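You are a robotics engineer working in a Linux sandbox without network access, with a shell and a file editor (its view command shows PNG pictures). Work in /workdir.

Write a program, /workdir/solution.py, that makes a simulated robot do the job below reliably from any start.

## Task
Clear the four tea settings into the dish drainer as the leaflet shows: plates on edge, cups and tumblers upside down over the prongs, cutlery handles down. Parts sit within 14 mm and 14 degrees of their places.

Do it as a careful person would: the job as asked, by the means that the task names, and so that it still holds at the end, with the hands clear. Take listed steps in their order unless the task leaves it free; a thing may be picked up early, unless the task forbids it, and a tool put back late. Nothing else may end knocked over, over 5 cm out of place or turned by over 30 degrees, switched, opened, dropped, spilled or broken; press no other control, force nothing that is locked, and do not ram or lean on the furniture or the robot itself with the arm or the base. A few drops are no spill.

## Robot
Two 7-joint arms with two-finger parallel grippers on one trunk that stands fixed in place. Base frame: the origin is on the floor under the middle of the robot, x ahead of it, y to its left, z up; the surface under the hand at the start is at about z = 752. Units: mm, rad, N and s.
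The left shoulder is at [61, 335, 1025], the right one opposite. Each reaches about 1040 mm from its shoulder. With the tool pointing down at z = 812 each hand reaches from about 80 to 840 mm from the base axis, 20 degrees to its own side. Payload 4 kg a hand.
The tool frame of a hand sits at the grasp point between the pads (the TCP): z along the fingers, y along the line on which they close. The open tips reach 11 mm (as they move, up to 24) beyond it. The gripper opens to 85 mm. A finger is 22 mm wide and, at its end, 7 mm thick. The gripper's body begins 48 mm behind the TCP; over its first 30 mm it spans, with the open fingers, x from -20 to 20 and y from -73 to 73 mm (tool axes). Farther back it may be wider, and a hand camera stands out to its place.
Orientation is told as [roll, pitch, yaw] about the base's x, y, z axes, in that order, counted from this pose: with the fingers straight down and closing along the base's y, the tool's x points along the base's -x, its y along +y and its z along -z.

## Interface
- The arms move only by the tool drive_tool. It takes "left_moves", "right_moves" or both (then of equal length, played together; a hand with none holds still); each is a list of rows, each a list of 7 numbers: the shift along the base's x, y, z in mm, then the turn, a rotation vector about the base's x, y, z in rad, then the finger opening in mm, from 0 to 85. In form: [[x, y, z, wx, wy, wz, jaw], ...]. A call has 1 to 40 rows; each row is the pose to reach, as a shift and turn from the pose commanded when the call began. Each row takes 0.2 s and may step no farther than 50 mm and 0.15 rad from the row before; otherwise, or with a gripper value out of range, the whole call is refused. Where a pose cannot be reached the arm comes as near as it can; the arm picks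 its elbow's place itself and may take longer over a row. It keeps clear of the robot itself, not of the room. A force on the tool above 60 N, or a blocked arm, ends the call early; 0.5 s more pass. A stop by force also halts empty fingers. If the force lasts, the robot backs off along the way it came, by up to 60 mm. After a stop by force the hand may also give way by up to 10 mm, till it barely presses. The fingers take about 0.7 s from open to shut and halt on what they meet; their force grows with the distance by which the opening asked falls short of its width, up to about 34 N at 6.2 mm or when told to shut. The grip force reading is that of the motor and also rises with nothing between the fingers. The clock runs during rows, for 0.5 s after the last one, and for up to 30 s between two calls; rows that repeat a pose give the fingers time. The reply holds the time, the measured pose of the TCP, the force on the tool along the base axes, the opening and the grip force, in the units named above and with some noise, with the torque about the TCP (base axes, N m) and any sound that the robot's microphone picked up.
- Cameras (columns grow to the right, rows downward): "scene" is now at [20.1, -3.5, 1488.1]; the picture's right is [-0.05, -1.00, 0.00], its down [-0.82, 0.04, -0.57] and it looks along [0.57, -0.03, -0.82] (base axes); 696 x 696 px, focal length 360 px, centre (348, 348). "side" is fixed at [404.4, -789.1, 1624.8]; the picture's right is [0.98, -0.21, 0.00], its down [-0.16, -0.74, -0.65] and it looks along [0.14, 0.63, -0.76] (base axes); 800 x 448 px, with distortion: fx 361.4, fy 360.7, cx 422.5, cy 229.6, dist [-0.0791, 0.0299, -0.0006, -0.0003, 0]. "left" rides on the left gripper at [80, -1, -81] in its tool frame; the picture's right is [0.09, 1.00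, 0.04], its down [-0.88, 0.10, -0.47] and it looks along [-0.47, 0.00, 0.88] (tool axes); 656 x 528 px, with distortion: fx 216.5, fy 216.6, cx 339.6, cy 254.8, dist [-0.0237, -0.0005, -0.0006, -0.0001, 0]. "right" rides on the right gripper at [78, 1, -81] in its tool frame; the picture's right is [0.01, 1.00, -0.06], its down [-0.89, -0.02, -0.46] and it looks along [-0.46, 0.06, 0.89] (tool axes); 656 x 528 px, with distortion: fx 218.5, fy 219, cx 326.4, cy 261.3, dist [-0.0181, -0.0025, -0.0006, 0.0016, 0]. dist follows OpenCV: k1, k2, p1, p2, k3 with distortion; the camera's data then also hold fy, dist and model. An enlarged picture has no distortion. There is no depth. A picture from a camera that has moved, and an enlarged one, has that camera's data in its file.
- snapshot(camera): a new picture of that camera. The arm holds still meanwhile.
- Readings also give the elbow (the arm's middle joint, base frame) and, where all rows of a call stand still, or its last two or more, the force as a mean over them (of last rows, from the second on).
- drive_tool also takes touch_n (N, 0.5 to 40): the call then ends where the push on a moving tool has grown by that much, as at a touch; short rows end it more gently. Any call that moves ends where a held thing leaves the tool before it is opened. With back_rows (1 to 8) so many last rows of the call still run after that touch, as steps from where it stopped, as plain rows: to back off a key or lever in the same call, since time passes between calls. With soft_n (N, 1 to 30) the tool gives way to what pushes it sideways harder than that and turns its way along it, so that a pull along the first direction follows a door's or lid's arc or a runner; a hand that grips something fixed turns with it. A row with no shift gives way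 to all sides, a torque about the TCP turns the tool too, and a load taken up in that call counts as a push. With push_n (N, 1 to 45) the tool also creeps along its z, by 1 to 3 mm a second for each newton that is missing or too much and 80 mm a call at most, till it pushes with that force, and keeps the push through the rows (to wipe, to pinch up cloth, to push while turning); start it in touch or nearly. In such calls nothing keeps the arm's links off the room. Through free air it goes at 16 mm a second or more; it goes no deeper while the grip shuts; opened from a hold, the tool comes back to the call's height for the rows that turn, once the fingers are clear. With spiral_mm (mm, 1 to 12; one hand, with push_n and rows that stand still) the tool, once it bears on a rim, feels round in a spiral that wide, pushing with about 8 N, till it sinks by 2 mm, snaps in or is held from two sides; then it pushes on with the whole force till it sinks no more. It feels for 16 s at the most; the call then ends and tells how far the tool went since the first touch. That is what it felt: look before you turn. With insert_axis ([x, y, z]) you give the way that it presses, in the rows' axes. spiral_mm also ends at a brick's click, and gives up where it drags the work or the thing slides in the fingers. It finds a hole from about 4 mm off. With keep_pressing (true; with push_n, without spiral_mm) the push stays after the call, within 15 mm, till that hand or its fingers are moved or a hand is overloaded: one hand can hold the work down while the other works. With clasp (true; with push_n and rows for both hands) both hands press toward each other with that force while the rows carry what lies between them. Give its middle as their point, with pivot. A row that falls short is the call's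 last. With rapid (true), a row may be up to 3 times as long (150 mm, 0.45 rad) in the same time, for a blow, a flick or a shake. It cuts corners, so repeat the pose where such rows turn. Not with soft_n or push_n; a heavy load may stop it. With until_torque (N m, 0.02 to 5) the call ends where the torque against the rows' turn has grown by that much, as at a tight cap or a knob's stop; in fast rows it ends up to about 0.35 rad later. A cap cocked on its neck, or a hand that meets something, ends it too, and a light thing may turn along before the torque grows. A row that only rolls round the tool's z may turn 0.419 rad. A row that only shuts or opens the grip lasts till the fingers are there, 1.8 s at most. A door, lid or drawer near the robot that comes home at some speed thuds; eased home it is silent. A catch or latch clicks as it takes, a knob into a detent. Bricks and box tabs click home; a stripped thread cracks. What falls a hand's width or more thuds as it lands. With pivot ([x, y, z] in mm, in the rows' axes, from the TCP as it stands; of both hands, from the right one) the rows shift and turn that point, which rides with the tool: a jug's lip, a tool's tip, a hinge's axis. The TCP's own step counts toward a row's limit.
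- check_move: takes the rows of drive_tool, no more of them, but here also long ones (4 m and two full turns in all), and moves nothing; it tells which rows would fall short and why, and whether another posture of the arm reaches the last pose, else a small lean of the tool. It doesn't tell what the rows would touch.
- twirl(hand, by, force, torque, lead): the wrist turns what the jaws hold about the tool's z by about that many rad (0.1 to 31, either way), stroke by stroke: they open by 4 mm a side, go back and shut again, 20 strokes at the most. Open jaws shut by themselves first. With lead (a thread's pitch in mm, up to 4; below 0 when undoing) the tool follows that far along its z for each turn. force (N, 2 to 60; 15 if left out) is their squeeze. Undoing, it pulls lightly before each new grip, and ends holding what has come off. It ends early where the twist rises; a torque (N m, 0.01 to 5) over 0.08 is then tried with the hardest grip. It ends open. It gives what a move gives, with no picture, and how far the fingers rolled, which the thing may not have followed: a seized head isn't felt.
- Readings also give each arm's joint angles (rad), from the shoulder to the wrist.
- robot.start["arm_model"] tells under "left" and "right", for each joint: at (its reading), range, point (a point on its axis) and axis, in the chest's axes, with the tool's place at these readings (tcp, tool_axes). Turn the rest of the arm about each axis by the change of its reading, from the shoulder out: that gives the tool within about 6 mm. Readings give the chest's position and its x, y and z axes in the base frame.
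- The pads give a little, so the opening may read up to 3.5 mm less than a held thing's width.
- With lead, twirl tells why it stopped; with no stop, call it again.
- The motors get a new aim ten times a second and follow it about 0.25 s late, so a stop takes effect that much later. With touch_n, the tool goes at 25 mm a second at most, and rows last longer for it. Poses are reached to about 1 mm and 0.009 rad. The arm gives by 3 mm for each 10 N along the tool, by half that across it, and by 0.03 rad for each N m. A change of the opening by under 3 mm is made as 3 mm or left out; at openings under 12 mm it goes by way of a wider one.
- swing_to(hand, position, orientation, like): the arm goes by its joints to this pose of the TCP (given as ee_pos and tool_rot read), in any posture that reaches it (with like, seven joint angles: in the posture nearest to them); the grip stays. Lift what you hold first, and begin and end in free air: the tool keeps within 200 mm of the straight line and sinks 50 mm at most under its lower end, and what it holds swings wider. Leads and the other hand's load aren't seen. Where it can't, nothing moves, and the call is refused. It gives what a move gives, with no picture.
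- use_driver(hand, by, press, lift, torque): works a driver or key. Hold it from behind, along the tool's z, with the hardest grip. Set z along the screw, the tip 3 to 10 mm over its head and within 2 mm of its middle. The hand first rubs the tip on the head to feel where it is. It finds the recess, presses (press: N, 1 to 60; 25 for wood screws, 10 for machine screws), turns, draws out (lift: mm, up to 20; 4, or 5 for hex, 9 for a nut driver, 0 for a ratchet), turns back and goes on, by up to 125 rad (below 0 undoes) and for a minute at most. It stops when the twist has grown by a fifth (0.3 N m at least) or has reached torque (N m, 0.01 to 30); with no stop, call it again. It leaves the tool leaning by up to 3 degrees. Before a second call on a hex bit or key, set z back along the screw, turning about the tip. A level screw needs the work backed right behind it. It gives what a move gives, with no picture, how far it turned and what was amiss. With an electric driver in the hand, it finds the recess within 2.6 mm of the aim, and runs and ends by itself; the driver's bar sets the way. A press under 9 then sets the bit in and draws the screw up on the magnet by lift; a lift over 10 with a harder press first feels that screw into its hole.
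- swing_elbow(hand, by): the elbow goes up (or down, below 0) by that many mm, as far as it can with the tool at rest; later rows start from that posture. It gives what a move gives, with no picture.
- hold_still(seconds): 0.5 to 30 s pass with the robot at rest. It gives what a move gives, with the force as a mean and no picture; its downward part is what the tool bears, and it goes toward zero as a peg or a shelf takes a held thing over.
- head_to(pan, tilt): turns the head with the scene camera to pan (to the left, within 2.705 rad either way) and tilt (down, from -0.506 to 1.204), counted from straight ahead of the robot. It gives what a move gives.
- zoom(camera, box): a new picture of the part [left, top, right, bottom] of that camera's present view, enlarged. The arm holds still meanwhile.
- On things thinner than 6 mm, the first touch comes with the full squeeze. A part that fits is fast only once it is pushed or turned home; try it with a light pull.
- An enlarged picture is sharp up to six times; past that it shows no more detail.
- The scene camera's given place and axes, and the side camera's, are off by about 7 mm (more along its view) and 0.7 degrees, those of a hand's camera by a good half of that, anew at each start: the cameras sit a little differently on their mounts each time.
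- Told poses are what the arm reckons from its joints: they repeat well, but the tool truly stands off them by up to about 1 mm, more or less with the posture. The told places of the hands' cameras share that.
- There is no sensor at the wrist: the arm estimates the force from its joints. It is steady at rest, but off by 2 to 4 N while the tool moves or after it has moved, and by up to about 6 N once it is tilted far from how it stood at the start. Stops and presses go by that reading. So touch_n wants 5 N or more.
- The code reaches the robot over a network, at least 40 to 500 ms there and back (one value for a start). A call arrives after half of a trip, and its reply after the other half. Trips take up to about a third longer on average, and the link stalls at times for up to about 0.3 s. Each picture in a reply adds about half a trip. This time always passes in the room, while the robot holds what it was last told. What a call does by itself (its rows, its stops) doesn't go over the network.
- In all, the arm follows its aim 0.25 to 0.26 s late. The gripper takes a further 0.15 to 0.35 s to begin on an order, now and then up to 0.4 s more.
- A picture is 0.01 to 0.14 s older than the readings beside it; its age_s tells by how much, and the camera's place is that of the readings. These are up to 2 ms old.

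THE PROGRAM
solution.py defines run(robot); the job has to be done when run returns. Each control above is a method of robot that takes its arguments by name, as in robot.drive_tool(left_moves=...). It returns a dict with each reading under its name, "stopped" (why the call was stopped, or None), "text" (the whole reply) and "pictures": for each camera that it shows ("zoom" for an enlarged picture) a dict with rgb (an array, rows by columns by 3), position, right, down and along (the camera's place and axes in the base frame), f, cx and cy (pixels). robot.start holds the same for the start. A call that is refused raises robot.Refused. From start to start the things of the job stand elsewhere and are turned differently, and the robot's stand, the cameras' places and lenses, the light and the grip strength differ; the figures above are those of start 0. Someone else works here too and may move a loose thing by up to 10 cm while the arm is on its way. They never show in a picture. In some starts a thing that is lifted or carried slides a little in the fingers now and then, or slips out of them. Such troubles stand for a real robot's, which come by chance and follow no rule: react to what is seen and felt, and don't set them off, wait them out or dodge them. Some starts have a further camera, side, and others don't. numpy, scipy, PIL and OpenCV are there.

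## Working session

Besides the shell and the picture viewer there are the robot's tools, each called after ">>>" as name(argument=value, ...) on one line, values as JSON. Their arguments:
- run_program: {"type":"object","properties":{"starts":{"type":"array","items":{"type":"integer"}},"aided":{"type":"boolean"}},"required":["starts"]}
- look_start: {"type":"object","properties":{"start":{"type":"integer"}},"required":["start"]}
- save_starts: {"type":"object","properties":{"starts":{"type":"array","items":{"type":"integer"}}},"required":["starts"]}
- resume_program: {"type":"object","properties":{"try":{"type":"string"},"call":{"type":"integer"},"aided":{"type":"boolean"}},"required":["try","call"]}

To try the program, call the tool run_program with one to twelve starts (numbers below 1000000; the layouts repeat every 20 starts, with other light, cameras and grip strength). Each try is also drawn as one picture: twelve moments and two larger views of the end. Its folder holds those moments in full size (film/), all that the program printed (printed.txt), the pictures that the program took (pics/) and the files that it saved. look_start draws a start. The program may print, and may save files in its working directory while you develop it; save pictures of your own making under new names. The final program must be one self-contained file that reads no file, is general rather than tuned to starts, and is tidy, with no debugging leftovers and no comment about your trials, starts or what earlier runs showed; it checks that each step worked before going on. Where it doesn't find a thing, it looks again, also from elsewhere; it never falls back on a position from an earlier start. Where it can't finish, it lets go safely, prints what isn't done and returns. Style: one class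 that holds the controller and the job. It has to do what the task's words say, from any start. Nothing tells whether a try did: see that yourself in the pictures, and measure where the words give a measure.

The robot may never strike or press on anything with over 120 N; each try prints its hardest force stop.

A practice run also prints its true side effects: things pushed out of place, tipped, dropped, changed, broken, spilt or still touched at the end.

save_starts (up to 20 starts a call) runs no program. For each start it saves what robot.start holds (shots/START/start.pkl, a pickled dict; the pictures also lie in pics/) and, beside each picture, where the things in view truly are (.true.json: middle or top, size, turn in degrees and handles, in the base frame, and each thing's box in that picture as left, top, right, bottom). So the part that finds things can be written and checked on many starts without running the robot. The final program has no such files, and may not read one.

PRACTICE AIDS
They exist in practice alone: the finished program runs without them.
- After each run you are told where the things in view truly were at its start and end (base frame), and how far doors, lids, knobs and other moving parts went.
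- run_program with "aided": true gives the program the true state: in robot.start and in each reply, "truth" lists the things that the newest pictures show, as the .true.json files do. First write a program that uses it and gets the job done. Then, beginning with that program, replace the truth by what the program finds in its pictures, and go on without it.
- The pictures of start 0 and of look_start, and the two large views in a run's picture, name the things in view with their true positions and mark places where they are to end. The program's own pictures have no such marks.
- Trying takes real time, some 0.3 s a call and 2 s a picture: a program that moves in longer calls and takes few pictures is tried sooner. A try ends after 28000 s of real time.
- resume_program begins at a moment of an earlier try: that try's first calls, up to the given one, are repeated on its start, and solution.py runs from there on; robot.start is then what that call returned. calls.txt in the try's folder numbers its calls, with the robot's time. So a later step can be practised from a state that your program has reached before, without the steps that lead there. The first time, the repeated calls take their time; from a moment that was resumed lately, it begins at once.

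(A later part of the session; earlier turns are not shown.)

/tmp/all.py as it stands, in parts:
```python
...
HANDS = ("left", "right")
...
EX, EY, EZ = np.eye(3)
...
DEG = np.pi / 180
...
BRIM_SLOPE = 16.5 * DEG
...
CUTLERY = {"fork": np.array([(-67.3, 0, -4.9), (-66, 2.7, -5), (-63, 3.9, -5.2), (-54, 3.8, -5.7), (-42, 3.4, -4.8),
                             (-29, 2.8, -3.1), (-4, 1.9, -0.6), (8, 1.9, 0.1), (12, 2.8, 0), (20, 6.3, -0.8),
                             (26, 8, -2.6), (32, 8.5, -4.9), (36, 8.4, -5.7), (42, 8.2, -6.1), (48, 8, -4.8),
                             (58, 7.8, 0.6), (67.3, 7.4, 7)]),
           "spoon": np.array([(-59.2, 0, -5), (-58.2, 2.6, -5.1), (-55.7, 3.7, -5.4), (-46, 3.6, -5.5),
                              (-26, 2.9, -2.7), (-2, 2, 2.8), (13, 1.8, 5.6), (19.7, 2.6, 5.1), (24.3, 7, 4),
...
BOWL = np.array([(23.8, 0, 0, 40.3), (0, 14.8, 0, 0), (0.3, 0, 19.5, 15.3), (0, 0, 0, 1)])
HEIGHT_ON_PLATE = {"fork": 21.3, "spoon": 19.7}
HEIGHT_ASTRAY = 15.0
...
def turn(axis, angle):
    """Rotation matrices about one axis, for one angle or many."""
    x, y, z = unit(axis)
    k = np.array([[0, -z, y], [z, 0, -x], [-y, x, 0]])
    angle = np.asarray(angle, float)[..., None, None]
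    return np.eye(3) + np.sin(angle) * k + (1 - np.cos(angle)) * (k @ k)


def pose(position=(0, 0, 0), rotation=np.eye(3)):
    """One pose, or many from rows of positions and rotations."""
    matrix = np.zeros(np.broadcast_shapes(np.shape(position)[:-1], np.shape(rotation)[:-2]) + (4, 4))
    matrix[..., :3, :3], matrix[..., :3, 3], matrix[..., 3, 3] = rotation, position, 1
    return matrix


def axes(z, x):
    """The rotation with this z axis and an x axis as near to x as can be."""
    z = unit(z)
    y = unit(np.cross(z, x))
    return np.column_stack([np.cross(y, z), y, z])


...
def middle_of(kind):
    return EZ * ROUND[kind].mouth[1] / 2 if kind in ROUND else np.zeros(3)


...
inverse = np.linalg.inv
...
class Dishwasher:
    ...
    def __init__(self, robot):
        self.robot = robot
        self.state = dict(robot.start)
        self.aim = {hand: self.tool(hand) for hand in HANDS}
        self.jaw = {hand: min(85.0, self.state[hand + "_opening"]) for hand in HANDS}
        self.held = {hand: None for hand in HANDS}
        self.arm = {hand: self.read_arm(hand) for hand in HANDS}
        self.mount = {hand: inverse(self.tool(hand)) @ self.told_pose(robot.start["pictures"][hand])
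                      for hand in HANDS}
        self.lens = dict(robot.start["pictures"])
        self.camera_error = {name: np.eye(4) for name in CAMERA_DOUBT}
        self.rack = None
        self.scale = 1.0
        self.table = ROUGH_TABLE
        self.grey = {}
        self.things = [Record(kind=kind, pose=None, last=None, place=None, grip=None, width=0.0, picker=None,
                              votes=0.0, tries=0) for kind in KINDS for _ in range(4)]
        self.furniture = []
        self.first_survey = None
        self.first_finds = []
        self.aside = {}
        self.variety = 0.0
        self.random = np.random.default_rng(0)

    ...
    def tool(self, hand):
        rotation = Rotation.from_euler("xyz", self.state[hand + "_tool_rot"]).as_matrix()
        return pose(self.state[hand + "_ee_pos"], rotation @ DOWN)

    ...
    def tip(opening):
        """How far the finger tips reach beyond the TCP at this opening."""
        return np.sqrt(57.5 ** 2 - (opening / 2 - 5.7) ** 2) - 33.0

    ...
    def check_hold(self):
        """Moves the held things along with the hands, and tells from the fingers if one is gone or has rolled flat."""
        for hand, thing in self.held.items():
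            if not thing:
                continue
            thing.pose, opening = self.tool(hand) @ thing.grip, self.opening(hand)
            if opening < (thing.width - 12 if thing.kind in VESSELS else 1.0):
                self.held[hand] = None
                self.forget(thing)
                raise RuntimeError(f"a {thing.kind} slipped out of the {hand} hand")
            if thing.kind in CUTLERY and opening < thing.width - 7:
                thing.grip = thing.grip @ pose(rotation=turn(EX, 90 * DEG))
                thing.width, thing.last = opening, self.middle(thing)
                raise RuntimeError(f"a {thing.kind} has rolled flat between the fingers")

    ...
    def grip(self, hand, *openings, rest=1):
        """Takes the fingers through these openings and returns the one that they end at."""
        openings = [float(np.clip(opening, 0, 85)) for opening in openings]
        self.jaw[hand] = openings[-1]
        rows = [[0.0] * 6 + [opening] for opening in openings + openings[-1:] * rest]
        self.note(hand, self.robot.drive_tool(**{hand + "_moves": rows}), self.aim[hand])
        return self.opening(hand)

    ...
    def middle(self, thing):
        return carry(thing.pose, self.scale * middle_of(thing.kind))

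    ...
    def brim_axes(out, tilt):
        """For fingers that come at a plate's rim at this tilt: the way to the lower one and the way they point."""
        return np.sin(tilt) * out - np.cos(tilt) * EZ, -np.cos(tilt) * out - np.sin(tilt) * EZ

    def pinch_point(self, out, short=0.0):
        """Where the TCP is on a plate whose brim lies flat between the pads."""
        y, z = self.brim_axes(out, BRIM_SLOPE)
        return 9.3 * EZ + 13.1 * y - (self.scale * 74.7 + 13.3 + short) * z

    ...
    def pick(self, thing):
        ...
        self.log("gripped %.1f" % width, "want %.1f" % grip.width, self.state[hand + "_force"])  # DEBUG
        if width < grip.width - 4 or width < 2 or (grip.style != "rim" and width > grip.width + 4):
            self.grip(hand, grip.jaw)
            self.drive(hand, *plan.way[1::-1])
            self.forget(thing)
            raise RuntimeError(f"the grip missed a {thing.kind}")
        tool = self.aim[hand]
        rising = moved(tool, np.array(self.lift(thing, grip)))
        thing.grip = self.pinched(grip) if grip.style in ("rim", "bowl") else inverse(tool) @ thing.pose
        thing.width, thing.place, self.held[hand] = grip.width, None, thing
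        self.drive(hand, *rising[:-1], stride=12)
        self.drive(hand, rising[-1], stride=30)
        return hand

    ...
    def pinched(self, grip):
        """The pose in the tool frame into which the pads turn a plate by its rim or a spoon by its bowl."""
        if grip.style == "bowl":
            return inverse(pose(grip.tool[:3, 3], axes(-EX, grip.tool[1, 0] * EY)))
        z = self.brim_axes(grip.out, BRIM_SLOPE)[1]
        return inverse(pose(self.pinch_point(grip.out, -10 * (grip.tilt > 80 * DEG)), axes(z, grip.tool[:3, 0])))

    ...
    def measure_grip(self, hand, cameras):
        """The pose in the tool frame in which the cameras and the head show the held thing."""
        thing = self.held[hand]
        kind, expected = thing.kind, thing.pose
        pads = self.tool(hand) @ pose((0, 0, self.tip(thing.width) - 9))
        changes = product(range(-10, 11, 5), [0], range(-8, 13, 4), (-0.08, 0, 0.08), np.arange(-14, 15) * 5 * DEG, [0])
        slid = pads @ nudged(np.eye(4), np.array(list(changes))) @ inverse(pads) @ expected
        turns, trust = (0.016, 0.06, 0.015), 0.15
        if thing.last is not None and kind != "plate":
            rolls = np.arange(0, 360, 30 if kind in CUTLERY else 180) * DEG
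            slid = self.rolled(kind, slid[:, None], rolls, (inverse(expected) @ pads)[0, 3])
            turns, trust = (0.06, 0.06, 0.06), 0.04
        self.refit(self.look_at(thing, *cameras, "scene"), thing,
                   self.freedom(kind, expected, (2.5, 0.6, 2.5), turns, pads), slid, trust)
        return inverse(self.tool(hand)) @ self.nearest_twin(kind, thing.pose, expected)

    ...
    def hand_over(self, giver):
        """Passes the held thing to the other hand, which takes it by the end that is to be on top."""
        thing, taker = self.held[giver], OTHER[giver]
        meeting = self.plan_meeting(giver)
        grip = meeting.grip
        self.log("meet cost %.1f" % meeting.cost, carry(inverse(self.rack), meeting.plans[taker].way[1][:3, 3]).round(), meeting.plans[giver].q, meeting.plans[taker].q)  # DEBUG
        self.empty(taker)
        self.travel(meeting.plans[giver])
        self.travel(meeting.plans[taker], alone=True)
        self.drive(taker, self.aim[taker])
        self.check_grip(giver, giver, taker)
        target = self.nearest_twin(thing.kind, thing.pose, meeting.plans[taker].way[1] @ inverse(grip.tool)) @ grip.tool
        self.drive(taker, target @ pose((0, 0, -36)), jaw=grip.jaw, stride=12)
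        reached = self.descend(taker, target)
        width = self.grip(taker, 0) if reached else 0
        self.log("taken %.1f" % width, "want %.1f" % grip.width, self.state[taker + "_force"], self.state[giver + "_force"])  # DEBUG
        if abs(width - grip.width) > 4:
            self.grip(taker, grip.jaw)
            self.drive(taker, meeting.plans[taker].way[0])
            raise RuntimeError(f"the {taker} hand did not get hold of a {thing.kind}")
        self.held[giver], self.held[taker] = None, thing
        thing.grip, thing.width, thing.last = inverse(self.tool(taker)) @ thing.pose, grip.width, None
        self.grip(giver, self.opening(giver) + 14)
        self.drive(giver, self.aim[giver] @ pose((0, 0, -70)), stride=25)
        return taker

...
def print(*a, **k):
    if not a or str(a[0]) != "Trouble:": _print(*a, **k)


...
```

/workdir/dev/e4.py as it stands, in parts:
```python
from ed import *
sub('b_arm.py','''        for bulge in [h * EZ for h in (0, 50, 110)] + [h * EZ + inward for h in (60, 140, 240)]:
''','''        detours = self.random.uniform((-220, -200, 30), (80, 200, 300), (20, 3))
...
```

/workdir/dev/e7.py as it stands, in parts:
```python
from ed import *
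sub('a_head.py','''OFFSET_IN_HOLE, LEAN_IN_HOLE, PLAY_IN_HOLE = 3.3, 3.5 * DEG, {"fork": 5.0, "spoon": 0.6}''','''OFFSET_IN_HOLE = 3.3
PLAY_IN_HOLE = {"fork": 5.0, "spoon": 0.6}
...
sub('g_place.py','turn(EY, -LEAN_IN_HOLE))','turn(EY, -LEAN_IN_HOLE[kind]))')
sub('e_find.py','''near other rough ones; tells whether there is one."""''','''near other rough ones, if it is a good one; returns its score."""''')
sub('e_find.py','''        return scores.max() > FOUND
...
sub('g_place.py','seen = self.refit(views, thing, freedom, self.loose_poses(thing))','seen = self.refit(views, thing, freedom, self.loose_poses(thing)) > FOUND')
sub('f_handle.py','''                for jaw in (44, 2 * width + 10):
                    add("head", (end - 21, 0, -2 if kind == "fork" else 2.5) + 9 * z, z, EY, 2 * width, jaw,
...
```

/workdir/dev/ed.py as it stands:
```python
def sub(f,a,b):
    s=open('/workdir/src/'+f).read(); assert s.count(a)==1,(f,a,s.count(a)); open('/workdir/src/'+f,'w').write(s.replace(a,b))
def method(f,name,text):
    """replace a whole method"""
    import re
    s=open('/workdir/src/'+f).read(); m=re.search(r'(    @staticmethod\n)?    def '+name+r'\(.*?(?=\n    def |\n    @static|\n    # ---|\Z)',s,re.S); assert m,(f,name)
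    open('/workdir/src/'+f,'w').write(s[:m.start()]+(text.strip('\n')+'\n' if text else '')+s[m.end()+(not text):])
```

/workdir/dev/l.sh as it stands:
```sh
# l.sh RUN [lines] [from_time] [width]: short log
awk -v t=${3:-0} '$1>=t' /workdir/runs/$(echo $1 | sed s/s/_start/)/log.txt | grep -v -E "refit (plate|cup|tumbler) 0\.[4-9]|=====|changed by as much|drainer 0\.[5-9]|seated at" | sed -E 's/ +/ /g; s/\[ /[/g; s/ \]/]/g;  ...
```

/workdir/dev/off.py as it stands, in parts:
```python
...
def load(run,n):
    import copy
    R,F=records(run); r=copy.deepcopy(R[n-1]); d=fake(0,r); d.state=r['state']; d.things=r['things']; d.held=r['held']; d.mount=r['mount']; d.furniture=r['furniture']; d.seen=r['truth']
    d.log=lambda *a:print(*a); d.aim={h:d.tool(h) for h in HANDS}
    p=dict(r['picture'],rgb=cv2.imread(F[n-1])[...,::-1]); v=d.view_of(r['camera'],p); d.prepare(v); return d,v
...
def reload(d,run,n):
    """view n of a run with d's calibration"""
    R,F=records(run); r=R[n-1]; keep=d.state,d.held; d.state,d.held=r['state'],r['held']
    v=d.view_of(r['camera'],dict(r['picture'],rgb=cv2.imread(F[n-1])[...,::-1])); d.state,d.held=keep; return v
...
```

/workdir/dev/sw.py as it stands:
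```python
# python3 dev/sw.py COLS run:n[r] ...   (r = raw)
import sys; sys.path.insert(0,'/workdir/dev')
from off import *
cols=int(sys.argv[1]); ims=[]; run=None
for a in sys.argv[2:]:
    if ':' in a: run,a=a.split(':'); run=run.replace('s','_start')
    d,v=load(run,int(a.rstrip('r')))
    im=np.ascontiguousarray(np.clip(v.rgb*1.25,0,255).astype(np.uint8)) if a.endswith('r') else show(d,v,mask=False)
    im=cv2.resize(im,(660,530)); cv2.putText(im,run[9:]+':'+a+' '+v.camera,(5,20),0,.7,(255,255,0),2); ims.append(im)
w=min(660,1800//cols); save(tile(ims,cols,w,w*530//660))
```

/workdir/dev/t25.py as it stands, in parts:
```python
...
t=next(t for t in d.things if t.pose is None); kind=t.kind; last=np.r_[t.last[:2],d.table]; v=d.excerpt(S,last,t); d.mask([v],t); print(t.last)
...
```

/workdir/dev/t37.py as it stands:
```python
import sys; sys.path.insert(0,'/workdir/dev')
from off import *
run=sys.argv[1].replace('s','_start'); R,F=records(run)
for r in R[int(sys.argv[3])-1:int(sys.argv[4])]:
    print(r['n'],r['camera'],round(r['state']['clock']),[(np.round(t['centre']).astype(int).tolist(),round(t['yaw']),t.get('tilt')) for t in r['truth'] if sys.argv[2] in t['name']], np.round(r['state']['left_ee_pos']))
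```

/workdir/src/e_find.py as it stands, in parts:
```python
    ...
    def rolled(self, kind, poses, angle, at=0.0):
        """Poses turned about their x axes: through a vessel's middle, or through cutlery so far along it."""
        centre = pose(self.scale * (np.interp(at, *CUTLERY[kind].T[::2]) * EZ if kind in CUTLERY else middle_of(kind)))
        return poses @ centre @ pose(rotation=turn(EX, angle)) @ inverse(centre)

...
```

```bash
cd /workdir && export OMP_NUM_THREADS=1 OPENBLAS_NUM_THREADS=1 && sh dev/l.sh 033s144 26 1225 190; sh dev/l.sh 033s144 400 1400 170 | grep -v -E "SEARCH|refit" | head -50
```

```text
1230 touched -2.5504821504093798 [1.7, -0.6, 1.7]
1238 v207 FIT plate 0.73 [579. 147. 841.] y7 t87 | err [-0.5 0.2 0.1] y-170 t88 d [0.9 2.5 -0.8 -2.8 -0.1 0.] 0 0.57 0.87
1238 SEAT plate 1 [-2.3 1.3 -0.8] [-0. -2.8 0.]
1243 pick right rim cost 0.3 z [-0.4 -0.3 -0.9] jaw 22 [0.2 0.9 -0.1 1.3 0.3 1.5 -1.3]
1247 v209 refit plate 0.36 [455. -337. 760.] y0 t0 | err [-8.6 1.7 0.7] y-91 t0 d [19.2 -7.7 0. 0. 0. 0.]
1249 TROUBLE the fingers did not get round a plate
1251 pick right rim cost 0.3 z [-0.3 -0.4 -0.9] jaw 22 [0.2 0.9 -0.1 1.3 0.4 1.5 -1.2]
1260 gripped 13.0 want 4.0 [0.8, 1.9, 5.2]
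1264 place right 2 cost 0.7 z [0.1 0.3 -0.9] [0.5 0.7 -0.1 0.8 -0.1 1.4 -0.4]
1269 short: right stopped in row 10 (right hand): the held thing left the tool; the commanded pose is now the measured one [1.5 0.3 -0.1 0. -0. -0.] [0.5 0.7 -0.2 0.8 -0. 1.4 -0.5] ['clock: 
1272 TROUBLE a plate slipped out of the right hand
1280 SEARCH plate 219 [0.]
1292 SEARCH plate 220 [10. 8.4 7.1 9.6 8.9 8.2 7.9 6.1 9.1 6.7 8.4 5.2]
1292 SEARCH plate 220 [0.]
1292 SEARCH plate 220 [15.4]
1292 SEARCH plate 220 [0.]
1302 SEARCH plate 221 [8.6 11.1 9.2 6.5 6. 8.6 6.1 7.7 9.1 7.3 4.4 4.6]
1310 SEARCH plate 222 [0.]
1316 SEARCH plate 223 [0.]
1322 SEARCH plate 224 [0.]
1327 SEARCH plate 225 [0.]
1331 SEARCH plate 226 [0.]
1337 SEARCH plate 227 [0.]
1344 SEARCH plate 228 [0.]
1349 SEARCH plate 229 [0.]
1354 SEARCH plate 230 [0.]
1492 TROUBLE a plate is nowhere to be seen
1607 TROUBLE a plate is nowhere to be seen
1616 pick right rim cost 0.2 z [0.3 -0.4 -0.9] jaw 22 [0.3 0.6 -0.2 1.8 0.9 0.8 -0.4]
1624 gripped 11.9 want 4.0 [-0.6, 1.3, 2.8]
1628 place right 2 cost 0.9 z [0.1 0.3 -0.9] [0.5 0.7 -0.1 0.8 -0.1 1.4 -0.4]
1639 v290 FIT plate 0.42 [586. 109. 928.] y13 t97 d [0.5 10.3 -5.8 6.1 0.1 1.] 1 0.53 0.60
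1641 v292 FIT plate 0.81 [582. 112. 945.] y9 t92 d [-1.7 2.9 -0.5 1.9 1. -0.4] 0 0.72 0.88
1647 touched 40.06520590554851 [-1.2, 2.0, -3.0]
1650 TROUBLE a plate did not go down into its place
1650 place right 2 cost 0.3 z [0.1 0.3 -1.] [0.5 0.7 -0.1 0.8 -0.1 1.4 -0.5]
1654 v295 FIT plate 0.41 [596. 108. 939.] y13 t97 d [9. 10. 2.8 7.2 -3.3 0.2] 1 0.49 0.63
1656 v297 FIT plate 0.77 [587. 111. 947.] y10 t92 d [1.9 2.9 0.7 2.8 -1.8 -0.3] 0 0.71 0.84
1661 touched 61.623127402090404 [0.2, 2.5, -0.6]
1665 TROUBLE a plate did not go down into its place
1665 place right 2 cost 0.4 z [0.1 0.2 -1.] [0.6 0.7 -0.1 0.7 -0. 1.5 -0.5]
1668 v300 FIT plate 0.41 [600. 110. 937.] y14 t97 d [14.3 13.6 2.9 8.2 -3.4 1.] 1 0.49 0.55
1671 v302 FIT plate 0.81 [585. 112. 946.] y11 t93 d [0.9 4.4 0.3 3.4 -1. -0.3] 0 0.75 0.87
1675 touched 71.99167600330179 [0.1, 0.8, 2.7]
1678 TROUBLE a plate did not go down into its place
1678 TROUBLE there is no room to put a plate down
1678 place right 2 cost 0.5 z [0.1 0.2 -1.] [0.6 0.7 -0.1 0.7 0. 1.5 -0.5]
1682 v305 FIT plate 0.42 [608. 112. 931.] y13 t97 d [22.1 14.2 -1.6 8.1 -8.6 1.6] 1 0.58 0.55
1684 v307 FIT plate 0.74 [589. 113. 946.] y10 t92 d [5.6 3.9 2.6 3.2 -4.1 0.4] 0 0.69 0.82
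1690 touched 62.77352634699196 [1.5, 1.4, -1.2]
1693 TROUBLE a plate did not go down into its place
1693 TROUBLE there is no room to put a plate down
1693 place right 2 cost 1.2 z [0.1 0.1 -1.] [0.6 0.7 -0.1 0.6 0.1 1.6 -0.5]
1696 short: right stopped in row 1 (right hand): the held thing left the tool; the commanded pose is now the measured one [0.5 -0.1 -0.3 -0. -0. -0.] [0.6 0.7 -0.2 0.9 0.
1701 TROUBLE a plate slipped out of the right hand
1736 examined 320 [595.5 96.1 841.8] [40.9 17.5]
1830 TROUBLE a plate is nowhere to be seen
1925 TROUBLE a plate is nowhere to be seen
1934 v362 FIT plate 0.73 [572. 195. 841.] y21 t88 | err [0.1 0.3 -0.5] y9 t87 d [0.1 -0.1 -0.2 0.1 0.5 0.] 0 0.55 0.93
1934 SEAT plate 0 [-2.6 1.3 -1.3] [0. -2.4 0.]
1938 v364 FIT plate 0.76 [580. 147. 841.] y7 t87 | err [-0.3 0.8 -0.1] y-170 t87 d [0.2 -0.4 -0.2 0.2 0.2 0.] 0 0.61 0.89
1938 SEAT plate 1 [-1.9 1.4 -0.9] [-0. -2.6 0.]
1944 pick left mouth cost 0.2 z [0. 0. -1.] jaw 72 [-1. 0.6 -0.8 1.8 0.5 1. -1.6]
1954 gripped 51.8 want 51.7 [0.2, -1.5, -0.3]
1956 meet cost 5.1 [-312. 26. 265.] [-1.1 1.4 -1.2 1.3 -0.3 1.5 -1.3] [0.1 1.2 -0.9 1.5 -1.6 0.7 -1.5]
1972 v369 FIT cup 0.72 [521. 345. 1004.] y-175 t91 | err [0.5 0.5 -1.4] y180 t90 d [0.8 -0.4 -1.7 -1.2 0.1 0.4] 0 0.00 0.00 0.00
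1980 taken 50.8 want 50.4 [-0.1, 0.0, 2.5] [-3.1, 2.6, 0.4]
1982 place right 0 cost 1.3 z [-0. 0. -1.] [0.5 0.9 0.4 0.9 -0.3 1.4 -2.4]
1989 v371 FIT cup 0.62 [667. -126. 834.] y-82 t178 | err [-0.4 -1.5 -0.8] y-79 t179 d [-1.8 -1. -0.2 2.2 -0.8 -0.1] 0 0.00 0.00
1998 touched 0.4319980389681177 [-0.3, 1.3, 0.3]
2006 v374 FIT cup 0.68 [668. -125. 788.] y-79 t180 | err [-0.6 -1. 0.4] y-78 t180 d [-0.1 -0.2 0.6 -0.1 0.1 2.5] 0 0.00 0.00
2006 SEAT cup 0 [0.2 -0.1 0.6] [-0.1 -0.1 2.5]
2012 pick left mouth cost 0.1 z [0. 0. -1.] jaw 72 [-0.5 0.8 -0.6 1.2 0.5 1.2 -0.8]
2021 gripped 50.8 want 51.7 [-0.7, -1.4, 0.9]
2024 meet cost 4.8 [-312. 26. 265.] [-1.1 1.4 -1.2 1.3 -0.3 1.5 -1.8] [0.1 1.2 -0.9 1.5 -1.6 0.7 -1.7]
2038 v379 FIT cup 0.71 [518. 344. 1006.] y-180 t90 | err [-0.2 -0.3 -0.2] y180 t90 d [-0.5 -1.2 -0.3 0.3 -0.2 0.6] 0 0.00 0.00 0.00
```

```bash
cd /workdir && export OMP_NUM_THREADS=1 OPENBLAS_NUM_THREADS=1 && awk '$1>=1238 && $1<=1262' runs/033_start144/log.txt | grep -E "plate|grip" | sed -E 's/ +/ /g' | cut -c1-150; grep -h "gripped" runs/033_*/log.txt | grep "want 4.0" | awk '{printf "%s ", $3}'; echo; python3 -W ignore dev/sw.py 3 033s144:208 209 210 220r 318r 320r; cd dev; python3 -W ignore t37.py 033s144 plate 219 221
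```

```text
1238 v207 FIT plate 0.73 [579. 147. 841.] y7 t87 | err [-0.5 0.2 0.1] y-170 t88 d [ 0.9 2.5 -0.8 -2.8 -0.1 0. ] 0 0.57 0.87
1238 SEAT plate 1 [-2.3 1.3 -0.8] [-0. -2.8 0. ]
1238 ===== plate 0
1243 v208 refit plate 0.86 [ 436. -330. 760.] y0 t0 | err [1.2 0.3 0.7] y-91 t0 d [2.5 0. 0. 0. 0. 0. ]
1247 v209 refit plate 0.36 [ 455. -337. 760.] y0 t0 | err [-8.6 1.7 0.7] y-91 t0 d [19.2 -7.7 0. 0. 0. 0. ]
1249 TROUBLE the fingers did not get round a plate
1249 ===== plate 1
1251 v210 refit plate 0.93 [ 465. -339. 760.] y0 t0 | err [1.1 0.5 0.7] y-91 t0 d [ 9.7 -1.2 0. 0. 0. 0. ]
1255 v211 refit plate 0.91 [ 466. -338. 760.] y0 t0 | err [2.1 0.7 0.7] y-91 t0 d [1. 0.3 0. 0. 0. 0. ]
1260 gripped 13.0 want 4.0 [0.8, 1.9, 5.2]
12.4 8.0 12.0 8.0 12.8 12.8 12.5 12.0 12.1 12.4 13.3 11.6 12.9 7.6 12.4 12.4 12.4 12.4 11.2 12.0 17.3 11.3 11.5 11.3 19.1 11.9 13.0 11.9 12.9 11.5 12.0 17.1 12.9 17.9 12.9 11.0 7.2 16.8 7.6 12.0 12.2 12.9 17.9 8.0 11.9 12.5 12.9 19.5 
219 scene 1280 [([572, 195, 841], 9, 87), ([580, 147, 841], -170, 87), ([581, 98, 837], 0, 109)] [ 369.  480. 1020.]
220 left 1292 [([572, 195, 841], 9, 87), ([580, 147, 841], -170, 87), ([581, 98, 837], 0, 109)] [572.  92. 919.]
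221 left 1302 [([572, 195, 841], 9, 87), ([580, 147, 841], -170, 87), ([581, 98, 837], 0, 109)] [598. 140. 985.]
```

View /workdir/dev/m.png

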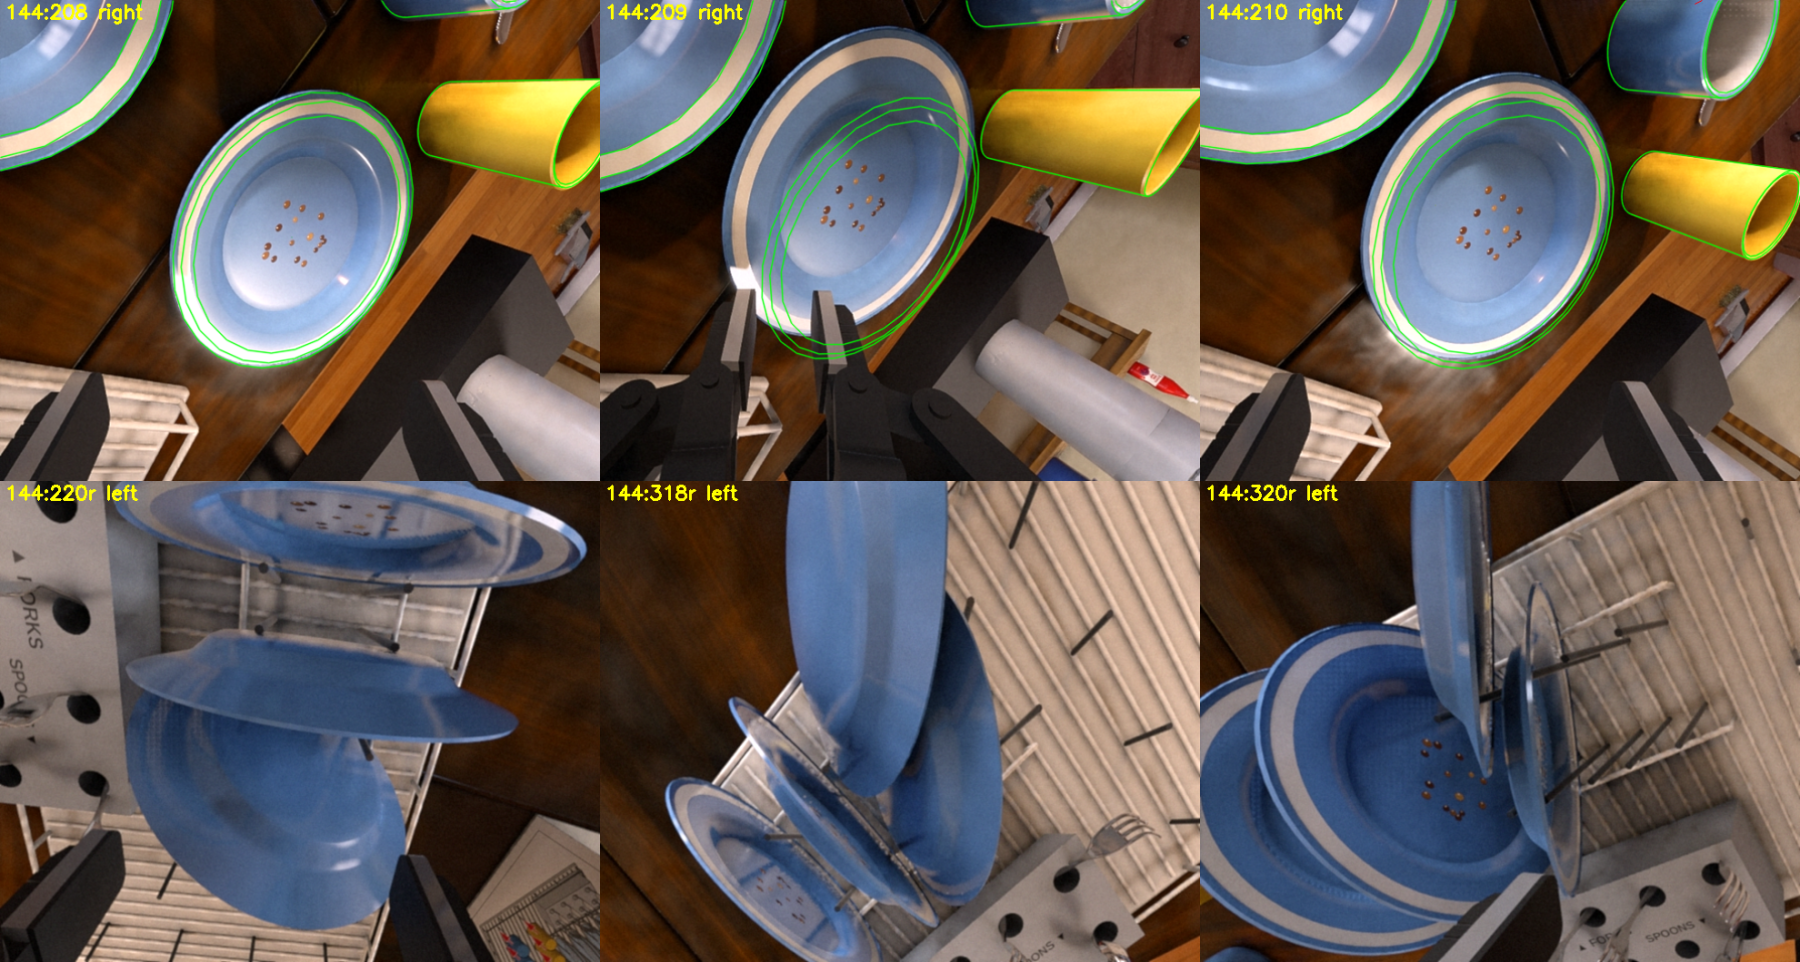

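```bash
cd /workdir/dev && export OMP_NUM_THREADS=1 OPENBLAS_NUM_THREADS=1 && python3 - <<'EOF'
from ed import *
sub('e_find.py','''        """Poses turned about their x axes: through a vessel's middle, or through cutlery so far along it."""
        centre = pose(self.scale * (np.interp(at, *CUTLERY[kind].T[::2]) * EZ if kind in CUTLERY else middle_of(kind)))
''','''        """Poses turned about their x axes: through the handle of cutlery held there, or else through the middle."""
        by_handle = kind in CUTLERY and at < 20
        centre = pose(self.scale * (np.interp(at, *CUTLERY[kind].T[::2]) * EZ if by_handle else middle_of(kind)))
''')
EOF
cat > t40.py <<'EOF'
from off import *
for run,n in (('033_start144',48),('033_start144',50),('032_start121',2),('032_start121',4),('032_start121',7)):
  for flip in (0,1):
    d,v=load(run,n); vs=[reload(d,run,n-1),v]; hand=next(h for h in HANDS if d.held[h]); t=d.held[hand]; d.nview=n
    t.grip=t.grip@pose(rotation=turn(EX,flip*np.pi)); t.pose=d.tool(hand)@t.grip
    d.look_at=lambda *a:vs; d.log=lambda *a:print(run[-3:],flip,' '.join(str(x) for x in a).replace('  ',' '))
    d.measure_grip(hand,[hand])
EOF
python3 -W ignore t40.py | sed -E 's/ +/ /g' | cut -c1-190; cat t25.py; cat t35.py
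```

```text
144 0 v48 FIT spoon 0.53 [423. 35. 902.] y45 t82 | err [-7.1 -0.32 9.67] y138 t82 [-13.63 -7.07 1.71] d [ -5.35 -6.08 10.34 -16.46 -16.98 -175.64] 1 0.46 0.65
144 1 v48 FIT spoon 0.61 [431. 36. 894.] y93 t82 | err [0.68 1.02 1.73] y138 t82 [-2.98 -4.61 0.36] d [ 2.43 -4.74 2.4 -7.29 -0.28 1.99] 0 0.61 0.60
144 0 v50 FIT spoon 0.51 [404. 46. 924.] y18 t82 | err [-23.69 -1.25 20.15] y138 t82 [-39.05 -7.72 13.53] d [-21.93 -7.11 21.32 57.92 21.41 165.77] 1 0.59 0.51
144 1 v50 FIT spoon 0.63 [429. 48. 907.] y97 t82 | err [1.35 1.45 2.59] y138 t82 [-2.56 -4.43 0.35] d [ 3.11 -4.41 3.76 -7.33 -0.94 1.59] 0 0.63 0.61
121 0 v2 FIT spoon 0.48 [419. 199. 881.] y-93 t79 | err [ 0.35 -2.01 3.04] y-108 t83 [-3.03 4.09 0.55] d [-1.68 8.01 0.17 10.98 -0.45 0.76] 0 0.55 0.39
121 1 v2 FIT spoon 0.44 [414. 198. 887.] y-119 t80 | err [-4.61 -3.2 9.08] y-108 t83 [1.55 2.28 0.45] d [ -6.64 6.82 6.22 8.39 14.98 -177.62] 1 0.42 0.55
121 0 v4 FIT spoon 0.54 [419. 209. 892.] y-78 t81 | err [-1.91 -4.17 1.65] y-108 t83 [-5.53 5.62 0.55] d [-3.54 6.1 -1.12 8.98 2.3 -2.22] 0 0.62 0.42
121 1 v4 FIT spoon 0.52 [415. 208. 900.] y-66 t84 | err [-6.36 -5.3 10.47] y-108 t83 [-6.63 3.3 0.27] d [ -7.99 4.97 7.7 4.7 -10.98 178.02] 1 0.63 0.46
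121 0 v7 FIT spoon 0.47 [424. 194. 880.] y-126 t86 | err [-0.99 -0.44 10.06] y160 t90 [2.48 6.78 0.06] d [ 3.91 2.75 -0.06 3.28 -2.75 -1.33] 0 0.55 0.34
121 1 v7 FIT spoon 0.39 [423. 192. 875.] y-147 t86 | err [-1.89 -1.65 5.23] y160 t90 [5.57 7.02 0.29] d [ 3.01 1.55 -4.89 8.28 5.71 -177.1 ] 1 0.43 0.42
# t25.py RUN last_tile : survey + three close views
from off import *
run,n=sys.argv[1].replace('s','_start'),int(sys.argv[2])
d,S=resurvey(run,n)
t=next(t for t in d.things if t.pose is None); kind=t.kind; last=np.r_[t.last[:2],d.table]; v=d.excerpt(S,last,t); d.mask([v],t); print(t.last)
F=np.array(d.candidates([v],t,d.resting_poses(v,kind,d.grid(pose(last),132,132,4)),8)); sc=d.match([v],kind,F,1.5).score; im=None
for f,s in zip(F,sc): print('%.2f'%s,f[:3,3].round(),round(np.arctan2(f[1,0],f[0,0])/DEG))
for k in np.argsort(-sc)[:3][::-1]: im=draw(d,v,kind,F[k],im,(0,255,0) if k==np.argmax(sc) else (255,0,0))
c=d.project(v,F[np.argmax(sc),:3,3]).astype(int); S=np.s_[max(0,c[1]-120):c[1]+120,max(0,c[0]-150):c[0]+150]
ims=[im[S],np.dstack([(1-v.maps['unchanged'])*255*(v.clear>5e3)]*3)[S],v.rgb[S]*1.2]
ims+=[reload(d,run,n+k).rgb*1.2 for k in (1,2,3)]
save(tile(ims,3,480,386))
# regression set: replay proposals + settle for all natural cutlery searches
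from off import *
import re,off
RES={'023_start43':247,'024_start48':630,'025_start22':285,'026_start26':206,'027_start41':262}
def cases(run):
    L=open(f'/workdir/runs/{run}/log.txt').read().split('\n'); R,F=records(run); out=[]; tile=None
    for l in L:
        m=re.search(r'SEARCH (\w+) (\d+)',l)
        if m and R[int(m[2])-1]['camera']=='scene' and int(m[2])!=tile: tile,kind,cnt=int(m[2]),m[1],0
        m=re.search(r'examined (\d+) \[(.*?)\]',l)
        if m and (kind in CUTLERY)==(len(sys.argv)<3) and cnt<1: out.append((run,kind,tile,int(m[1]),np.array(m[2].split(),float))); cnt+=1
    return out
def one(c):
    run,kind,tile,n,target=c; R,F=records(run)
    if run in RES:
        S=pickle.load(open(min(glob.glob('res/*.pkl'),key=lambda p:abs(float(p[4:-4])-RES[run])),'rb')); d,_=load(run,tile); d.lens=S['lens']; d.first_survey=S['first_survey']; d.first_finds=getattr(d.first_survey,'things',[])
        d.travel=lambda *a,**k:None; d.plan_parking=lambda *a:0; it=iter(range(tile-7,tile+1)); d.zoom=lambda *a:reload(d,run,next(it)); sv=d.survey(4)
    else: d,sv=resurvey(run,tile)
    d.random=np.random.default_rng(int(sys.argv[1])); t0=time.time()
    t=next(t for t in d.things if t.pose is None and t.kind==kind); last=np.r_[t.last[:2],d.table]; v=d.excerpt(sv,last,t); d.mask([v],t)
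    d.seen=R[n-1]['truth']; T=d.true_pose(kind,target)
    P=d.resting_poses(v,kind,d.grid(pose(last),132,132,4)); found=np.array(d.candidates([v],t,P,12)); pr=d.match([v],kind,found,1.5).score; t1=time.time()
    def err(p): return ('%.0fmm y%+.0f'%(length(carry(p,middle_of(kind))-T['centre']),(np.arctan2(p[1,0],p[0,0])/DEG-T['yaw']+180)%360-180) if T else '?')+' t%.0f'%(np.arccos(p[2,2])/DEG)
    near=length(found[:,:3,3]-target,axis=1)<60
    if not near.any(): return f'{run[1:3]}s{run[9:]}:{tile} no proposal near; best {pr.max():.2f} {found[np.argmax(pr),:3,3]}'
    close=[reload(d,run,k) for k in (n-2,n-1,n)]; V=[v]+close; d.mask(V,t)
    poses=np.array(list(d.settle(V,kind,found[near&(pr>0.75*pr[near].max())]))); sc=d.match(V,kind,poses,1.2).score*d.likelihood(kind,poses); off._C.clear()
    return f"{run[1:3]}s{run[9:]}:{tile} {kind} t{T and T.get('tilt',0)} | {len(P)} rough {pr.max():.2f} {err(found[np.argmax(pr)])} | {sc.max():.2f} {err(poses[np.argmax(sc)])} next {np.sort(sc)[-2]:.2f} | {t1-t0:.0f}+{time.time()-t1:.0f}s"
from multiprocessing import Pool
runs=list(RES)+[g.split('/')[-1] for g in sorted(glob.glob('/workdir/runs/029_start68')+glob.glob('/workdir/runs/0[3-9]*'))]
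C=[]
for r in runs: C+=cases(r); off._C.clear()
for o in Pool(2).imap(one,C): print(o,flush=True)
```

```bash
cd /workdir/dev && export OMP_NUM_THREADS=1 OPENBLAS_NUM_THREADS=1 && python3 - <<'EOF'
from ed import *
sub('e_find.py','''        """Poses turned about their x axes: through the handle of cutlery held there, or else through the middle."""
        by_handle = kind in CUTLERY and at < 20
        centre = pose(self.scale * (np.interp(at, *CUTLERY[kind].T[::2]) * EZ if by_handle else middle_of(kind)))
''','''        """Poses turned about their x axes: through a vessel's middle, or through cutlery so far along it."""
        centre = pose(self.scale * (np.interp(at, *CUTLERY[kind].T[::2]) * EZ if kind in CUTLERY else middle_of(kind)))
''')
sub('a_head.py','''HEIGHT_ON_PLATE =''','''BOWL_SLOPE = 8 * DEG
HEIGHT_ON_PLATE =''')
sub('a_head.py','''grip=None, width=0.0, picker=None,
                              votes=0.0''','''grip=None, width=0.0, flat=False,
                              picker=None, votes=0.0''')
sub('b_arm.py','''                thing.grip = thing.grip @ pose(rotation=turn(EX, 90 * DEG))
                thing.width, thing.last = opening, self.middle(thing)
''','''                thing.grip, thing.width, thing.flat = self.pinched_head(thing.kind), opening, True
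''')
sub('f_handle.py','''        thing.grip = self.pinched(grip) if grip.style in ("rim", "bowl") else inverse(tool) @ thing.pose
        thing.width, thing.place, self.held[hand] = grip.width, None, thing
''','''        thing.width, thing.flat, thing.place, self.held[hand] = grip.width, grip.style == "bowl", None, thing
        thing.grip = (self.pinched_head(thing.kind, grip.tool[1, 0]) if thing.flat
                      else self.pinched_brim(grip) if grip.style == "rim" else inverse(tool) @ thing.pose)
''')
method('f_handle.py','pinched','''    def pinched_brim(self, grip):
        """The pose in the tool frame into which the pads turn a plate that they take by its rim."""
        z = self.brim_axes(grip.out, BRIM_SLOPE)[1]
        return inverse(pose(self.pinch_point(grip.out, -10 * (grip.tilt > 80 * DEG)), axes(z, grip.tool[:3, 0])))

    def pinched_head(self, kind, way_round=1.0):
        """The pose in the tool frame of a piece of cutlery whose head lies flat between the pads."""
        z = turn(EY, -BOWL_SLOPE) @ -EX
        tcp = (self.scale * CUTLERY[kind][-1, 0] - 19) * EX + (11 - self.tip(8)) * z
        return inverse(pose(tcp, axes(z, way_round * EY)))
''')
sub('f_handle.py','''        if thing.last is not None and kind != "plate":
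            rolls''','''        if thing.flat:
            slid, trust = pads @ pose(rotation=turn(EZ, [[0], [np.pi]])) @ inverse(pads) @ slid, 0.0
        elif thing.last is not None and kind != "plate":
            rolls''')
sub('f_handle.py','''        thing.grip, thing.width, thing.last = inverse(self.tool(taker)) @ thing.pose, grip.width, None
''','''        thing.grip, thing.width = inverse(self.tool(taker)) @ thing.pose, grip.width
        thing.last, thing.flat = None, False
''')
EOF
cat > t40.py <<'EOF'
from off import *
import all as A
for slope in (4,8,11):
 A.BOWL_SLOPE=slope*DEG; print(slope)
 for run,n in (('033_start144',48),('033_start144',50),('032_start121',2),('032_start121',4),('032_start121',7)):
  for flip in (1,-1):
    d,v=load(run,n); vs=[reload(d,run,n-1),v]; hand=next(h for h in HANDS if d.held[h]); t=d.held[hand]; d.nview=n
    t.grip=d.pinched_head('spoon',flip); t.flat=True; t.pose=d.tool(hand)@t.grip; y=t.pose[1,2]
    d.look_at=lambda *a:vs; d.log=lambda *a:print(run[-3:],'%+.0f'%y,' '.join(str(x) for x in a[:4]+a[7:8]+a[10:]).replace('  ',' '))
    d.measure_grip(hand,[hand])
EOF
python3 -W ignore t40.py | sed -E 's/ +/ /g' | cut -c1-150
```

```text
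4
144 +1 v48 FIT spoon 0.61 [-3.92 0.14 4.67] [-14.03 -7.41 1.84] d [ -4.89 -8.87 5.89 -20.35 -14.51 -178.25] 1 0.60 0.60
144 -1 v48 FIT spoon 0.60 [-4.08 0.26 4.43] [-13.9 -7.53 1.84] d [-5.97 -3.08 5.44 -4.75 9.75 -0.46] 1 0.60 0.59
144 +1 v50 FIT spoon 0.56 [-3.72 0.77 6.94] [ 5.85 -4.46 1.13] d [ -4.7 -8.34 8.66 -11.5 10.12 179.15] 1 0.48 0.62
144 -1 v50 FIT spoon 0.62 [1.07 1.47 3.07] [-2.99 -4.31 0.32] d [-0.82 -1.97 4.59 -1.62 -1.5 -0.08] 0 0.62 0.60
121 -1 v2 FIT spoon 0.56 [ 1.58 -0.04 2.48] [0.88 2.16 0.37] d [ 0.18 9.41 -0.17 -6.46 -8.79 179.63] 1 0.52 0.58
121 +1 v2 FIT spoon 0.58 [ 0.1 -0.69 3.86] [-3.39 -0.37 -0.15] d [-1.97 3.36 1.17 2.5 0.49 -0.08] 0 0.59 0.55
121 -1 v4 FIT spoon 0.56 [ 0.68 -1.32 3.22] [-2.47 4.98 0.43] d [ -0.32 8.39 0.66 1.23 7.55 -179.49] 1 0.55 0.55
121 +1 v4 FIT spoon 0.64 [ 2.35 -0.46 -1.58] [-1.96 4.38 0.35] d [ 0.69 3.85 -4.17 3.8 -0.93 -0.44] 1 0.64 0.62
121 -1 v7 FIT spoon 0.52 [2.34 0.43 3.11] [ 1.62 5.08 -0.05] d [ 1.45 9.83 -0.06 2.25 -15.25 -179.02] 1 0.58 0.43
121 +1 v7 FIT spoon 0.52 [2.37 0.57 2.93] [ 1.41 5.21 -0.05] d [ 0.85 4.6 0.46 5.34 -0.71 0.39] 1 0.58 0.42
8
144 +1 v48 FIT spoon 0.61 [-4.01 0.18 4.6 ] [-14.03 -7.3 1.83] d [ -4.54 -11.67 5.62 -21.44 -8.09 -178.34] 1 0.61 0.60
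144 -1 v48 FIT spoon 0.62 [-3.84 0.06 4.45] [-14.06 -7.11 1.79] d [-6.19 -0.47 5.06 -0.3 10.68 -0. ] 1 0.61 0.61
144 +1 v50 FIT spoon 0.62 [-0.4 0.98 -0.49] [-6.41 -5.5 0.57] d [ -0.93 -10.97 1.03 8.89 5.56 179.56] 1 0.64 0.58
144 -1 v50 FIT spoon 0.62 [ 0.5 1.2 -0.74] [-5.42 -5.25 0.49] d [-1.86 0.57 0.38 1.38 1.58 -0.23] 0 0.65 0.57
121 -1 v2 FIT spoon 0.55 [2.41 0.82 5.84] [4.35 4.55 1.2 ] d [ 1.34 12.96 2.91 -11.2 -6.41 179.32] 1 0.58 0.51
121 +1 v2 FIT spoon 0.57 [-1.05 1.36 5.89] [-0.06 5.35 0.92] d [-3.46 2.73 2.91 4.32 -2.47 0.42] 1 0.61 0.50
121 -1 v4 FIT spoon 0.64 [ 2.31 -0.49 -1.52] [-1.96 4.37 0.35] d [ 1.65 11.91 -4.36 -1.12 -0.38 179.62] 1 0.63 0.62
121 +1 v4 FIT spoon 0.63 [ 0.82 -0.77 2.44] [-2.67 3.27 0.19] d [-1.18 0.84 -0.44 -1.3 0.22 0.08] 0 0.64 0.60
121 -1 v7 FIT spoon 0.54 [0.88 0.7 5.38] [7.15 7.73 0.52] d [ 0.31 12.73 1.58 -10.27 17.34 178.74] 1 0.60 0.44
121 +1 v7 FIT spoon 0.52 [1.27 1.4 6.46] [8.23 8.44 0.72] d [-0.57 2.72 4.06 4.51 -7.18 1.33] 1 0.58 0.43
11
144 +1 v48 FIT spoon 0.62 [-3.83 0.09 4.53] [-14.12 -7.07 1.8 ] d [ -4.03 -13.87 5.27 -22.43 -3.03 -178.11] 1 0.60 0.61
144 -1 v48 FIT spoon 0.62 [-3.88 0.09 4.49] [-14.13 -7.04 1.79] d [-6.58 1.64 4.67 2.76 11.31 0.01] 1 0.60 0.61
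144 +1 v50 FIT spoon 0.62 [-0.55 1.02 -0.29] [-6.37 -5.28 0.53] d [ -0.75 -13.04 0.96 -9.66 -0.55 -179.53] 1 0.64 0.58
144 -1 v50 FIT spoon 0.62 [-0.47 0.97 -0.51] [-6.46 -5.34 0.55] d [-3.17 2.43 0.18 4.26 3.18 0.01] 1 0.64 0.58
121 -1 v2 FIT spoon 0.55 [ 7.54 0.95 -8.55] [-0.6 3.7 0.55] d [ 6.73 15.1 -11.8 -2.73 -0.35 179.81] 1 0.66 0.37
121 +1 v2 FIT spoon 0.60 [-0.48 -0.1 4.29] [ 0.01 -0.15 -0.02] d [-3.14 -0.74 0.96 -4.21 -2.01 -0.52] 1 0.65 0.52
121 -1 v4 FIT spoon 0.58 [ 0.93 -1.29 2.02] [-3.65 3.94 0.27] d [ 0.52 13.11 -1.15 -1.92 -4.98 -179.41] 1 0.56 0.59
121 +1 v4 FIT spoon 0.56 [-1.3 -1.88 5.58] [-2.48 3.36 0.21] d [-3.55 -2.27 2.36 -4.18 0.39 0.1 ] 1 0.52 0.59
121 -1 v7 FIT spoon 0.48 [-0.15 2.01 11.01] [7.62 6.32 0.49] d [ -0.49 15.99 6.62 10.55 -24.24 -177.97] 1 0.58 0.34
121 +1 v7 FIT spoon 0.51 [2.53 1.18 1.22] [6.4 6.48 0.35] d [ 0.46 0.48 -1.25 -0.35 -4.94 0.15] 1 0.52 0.48
```

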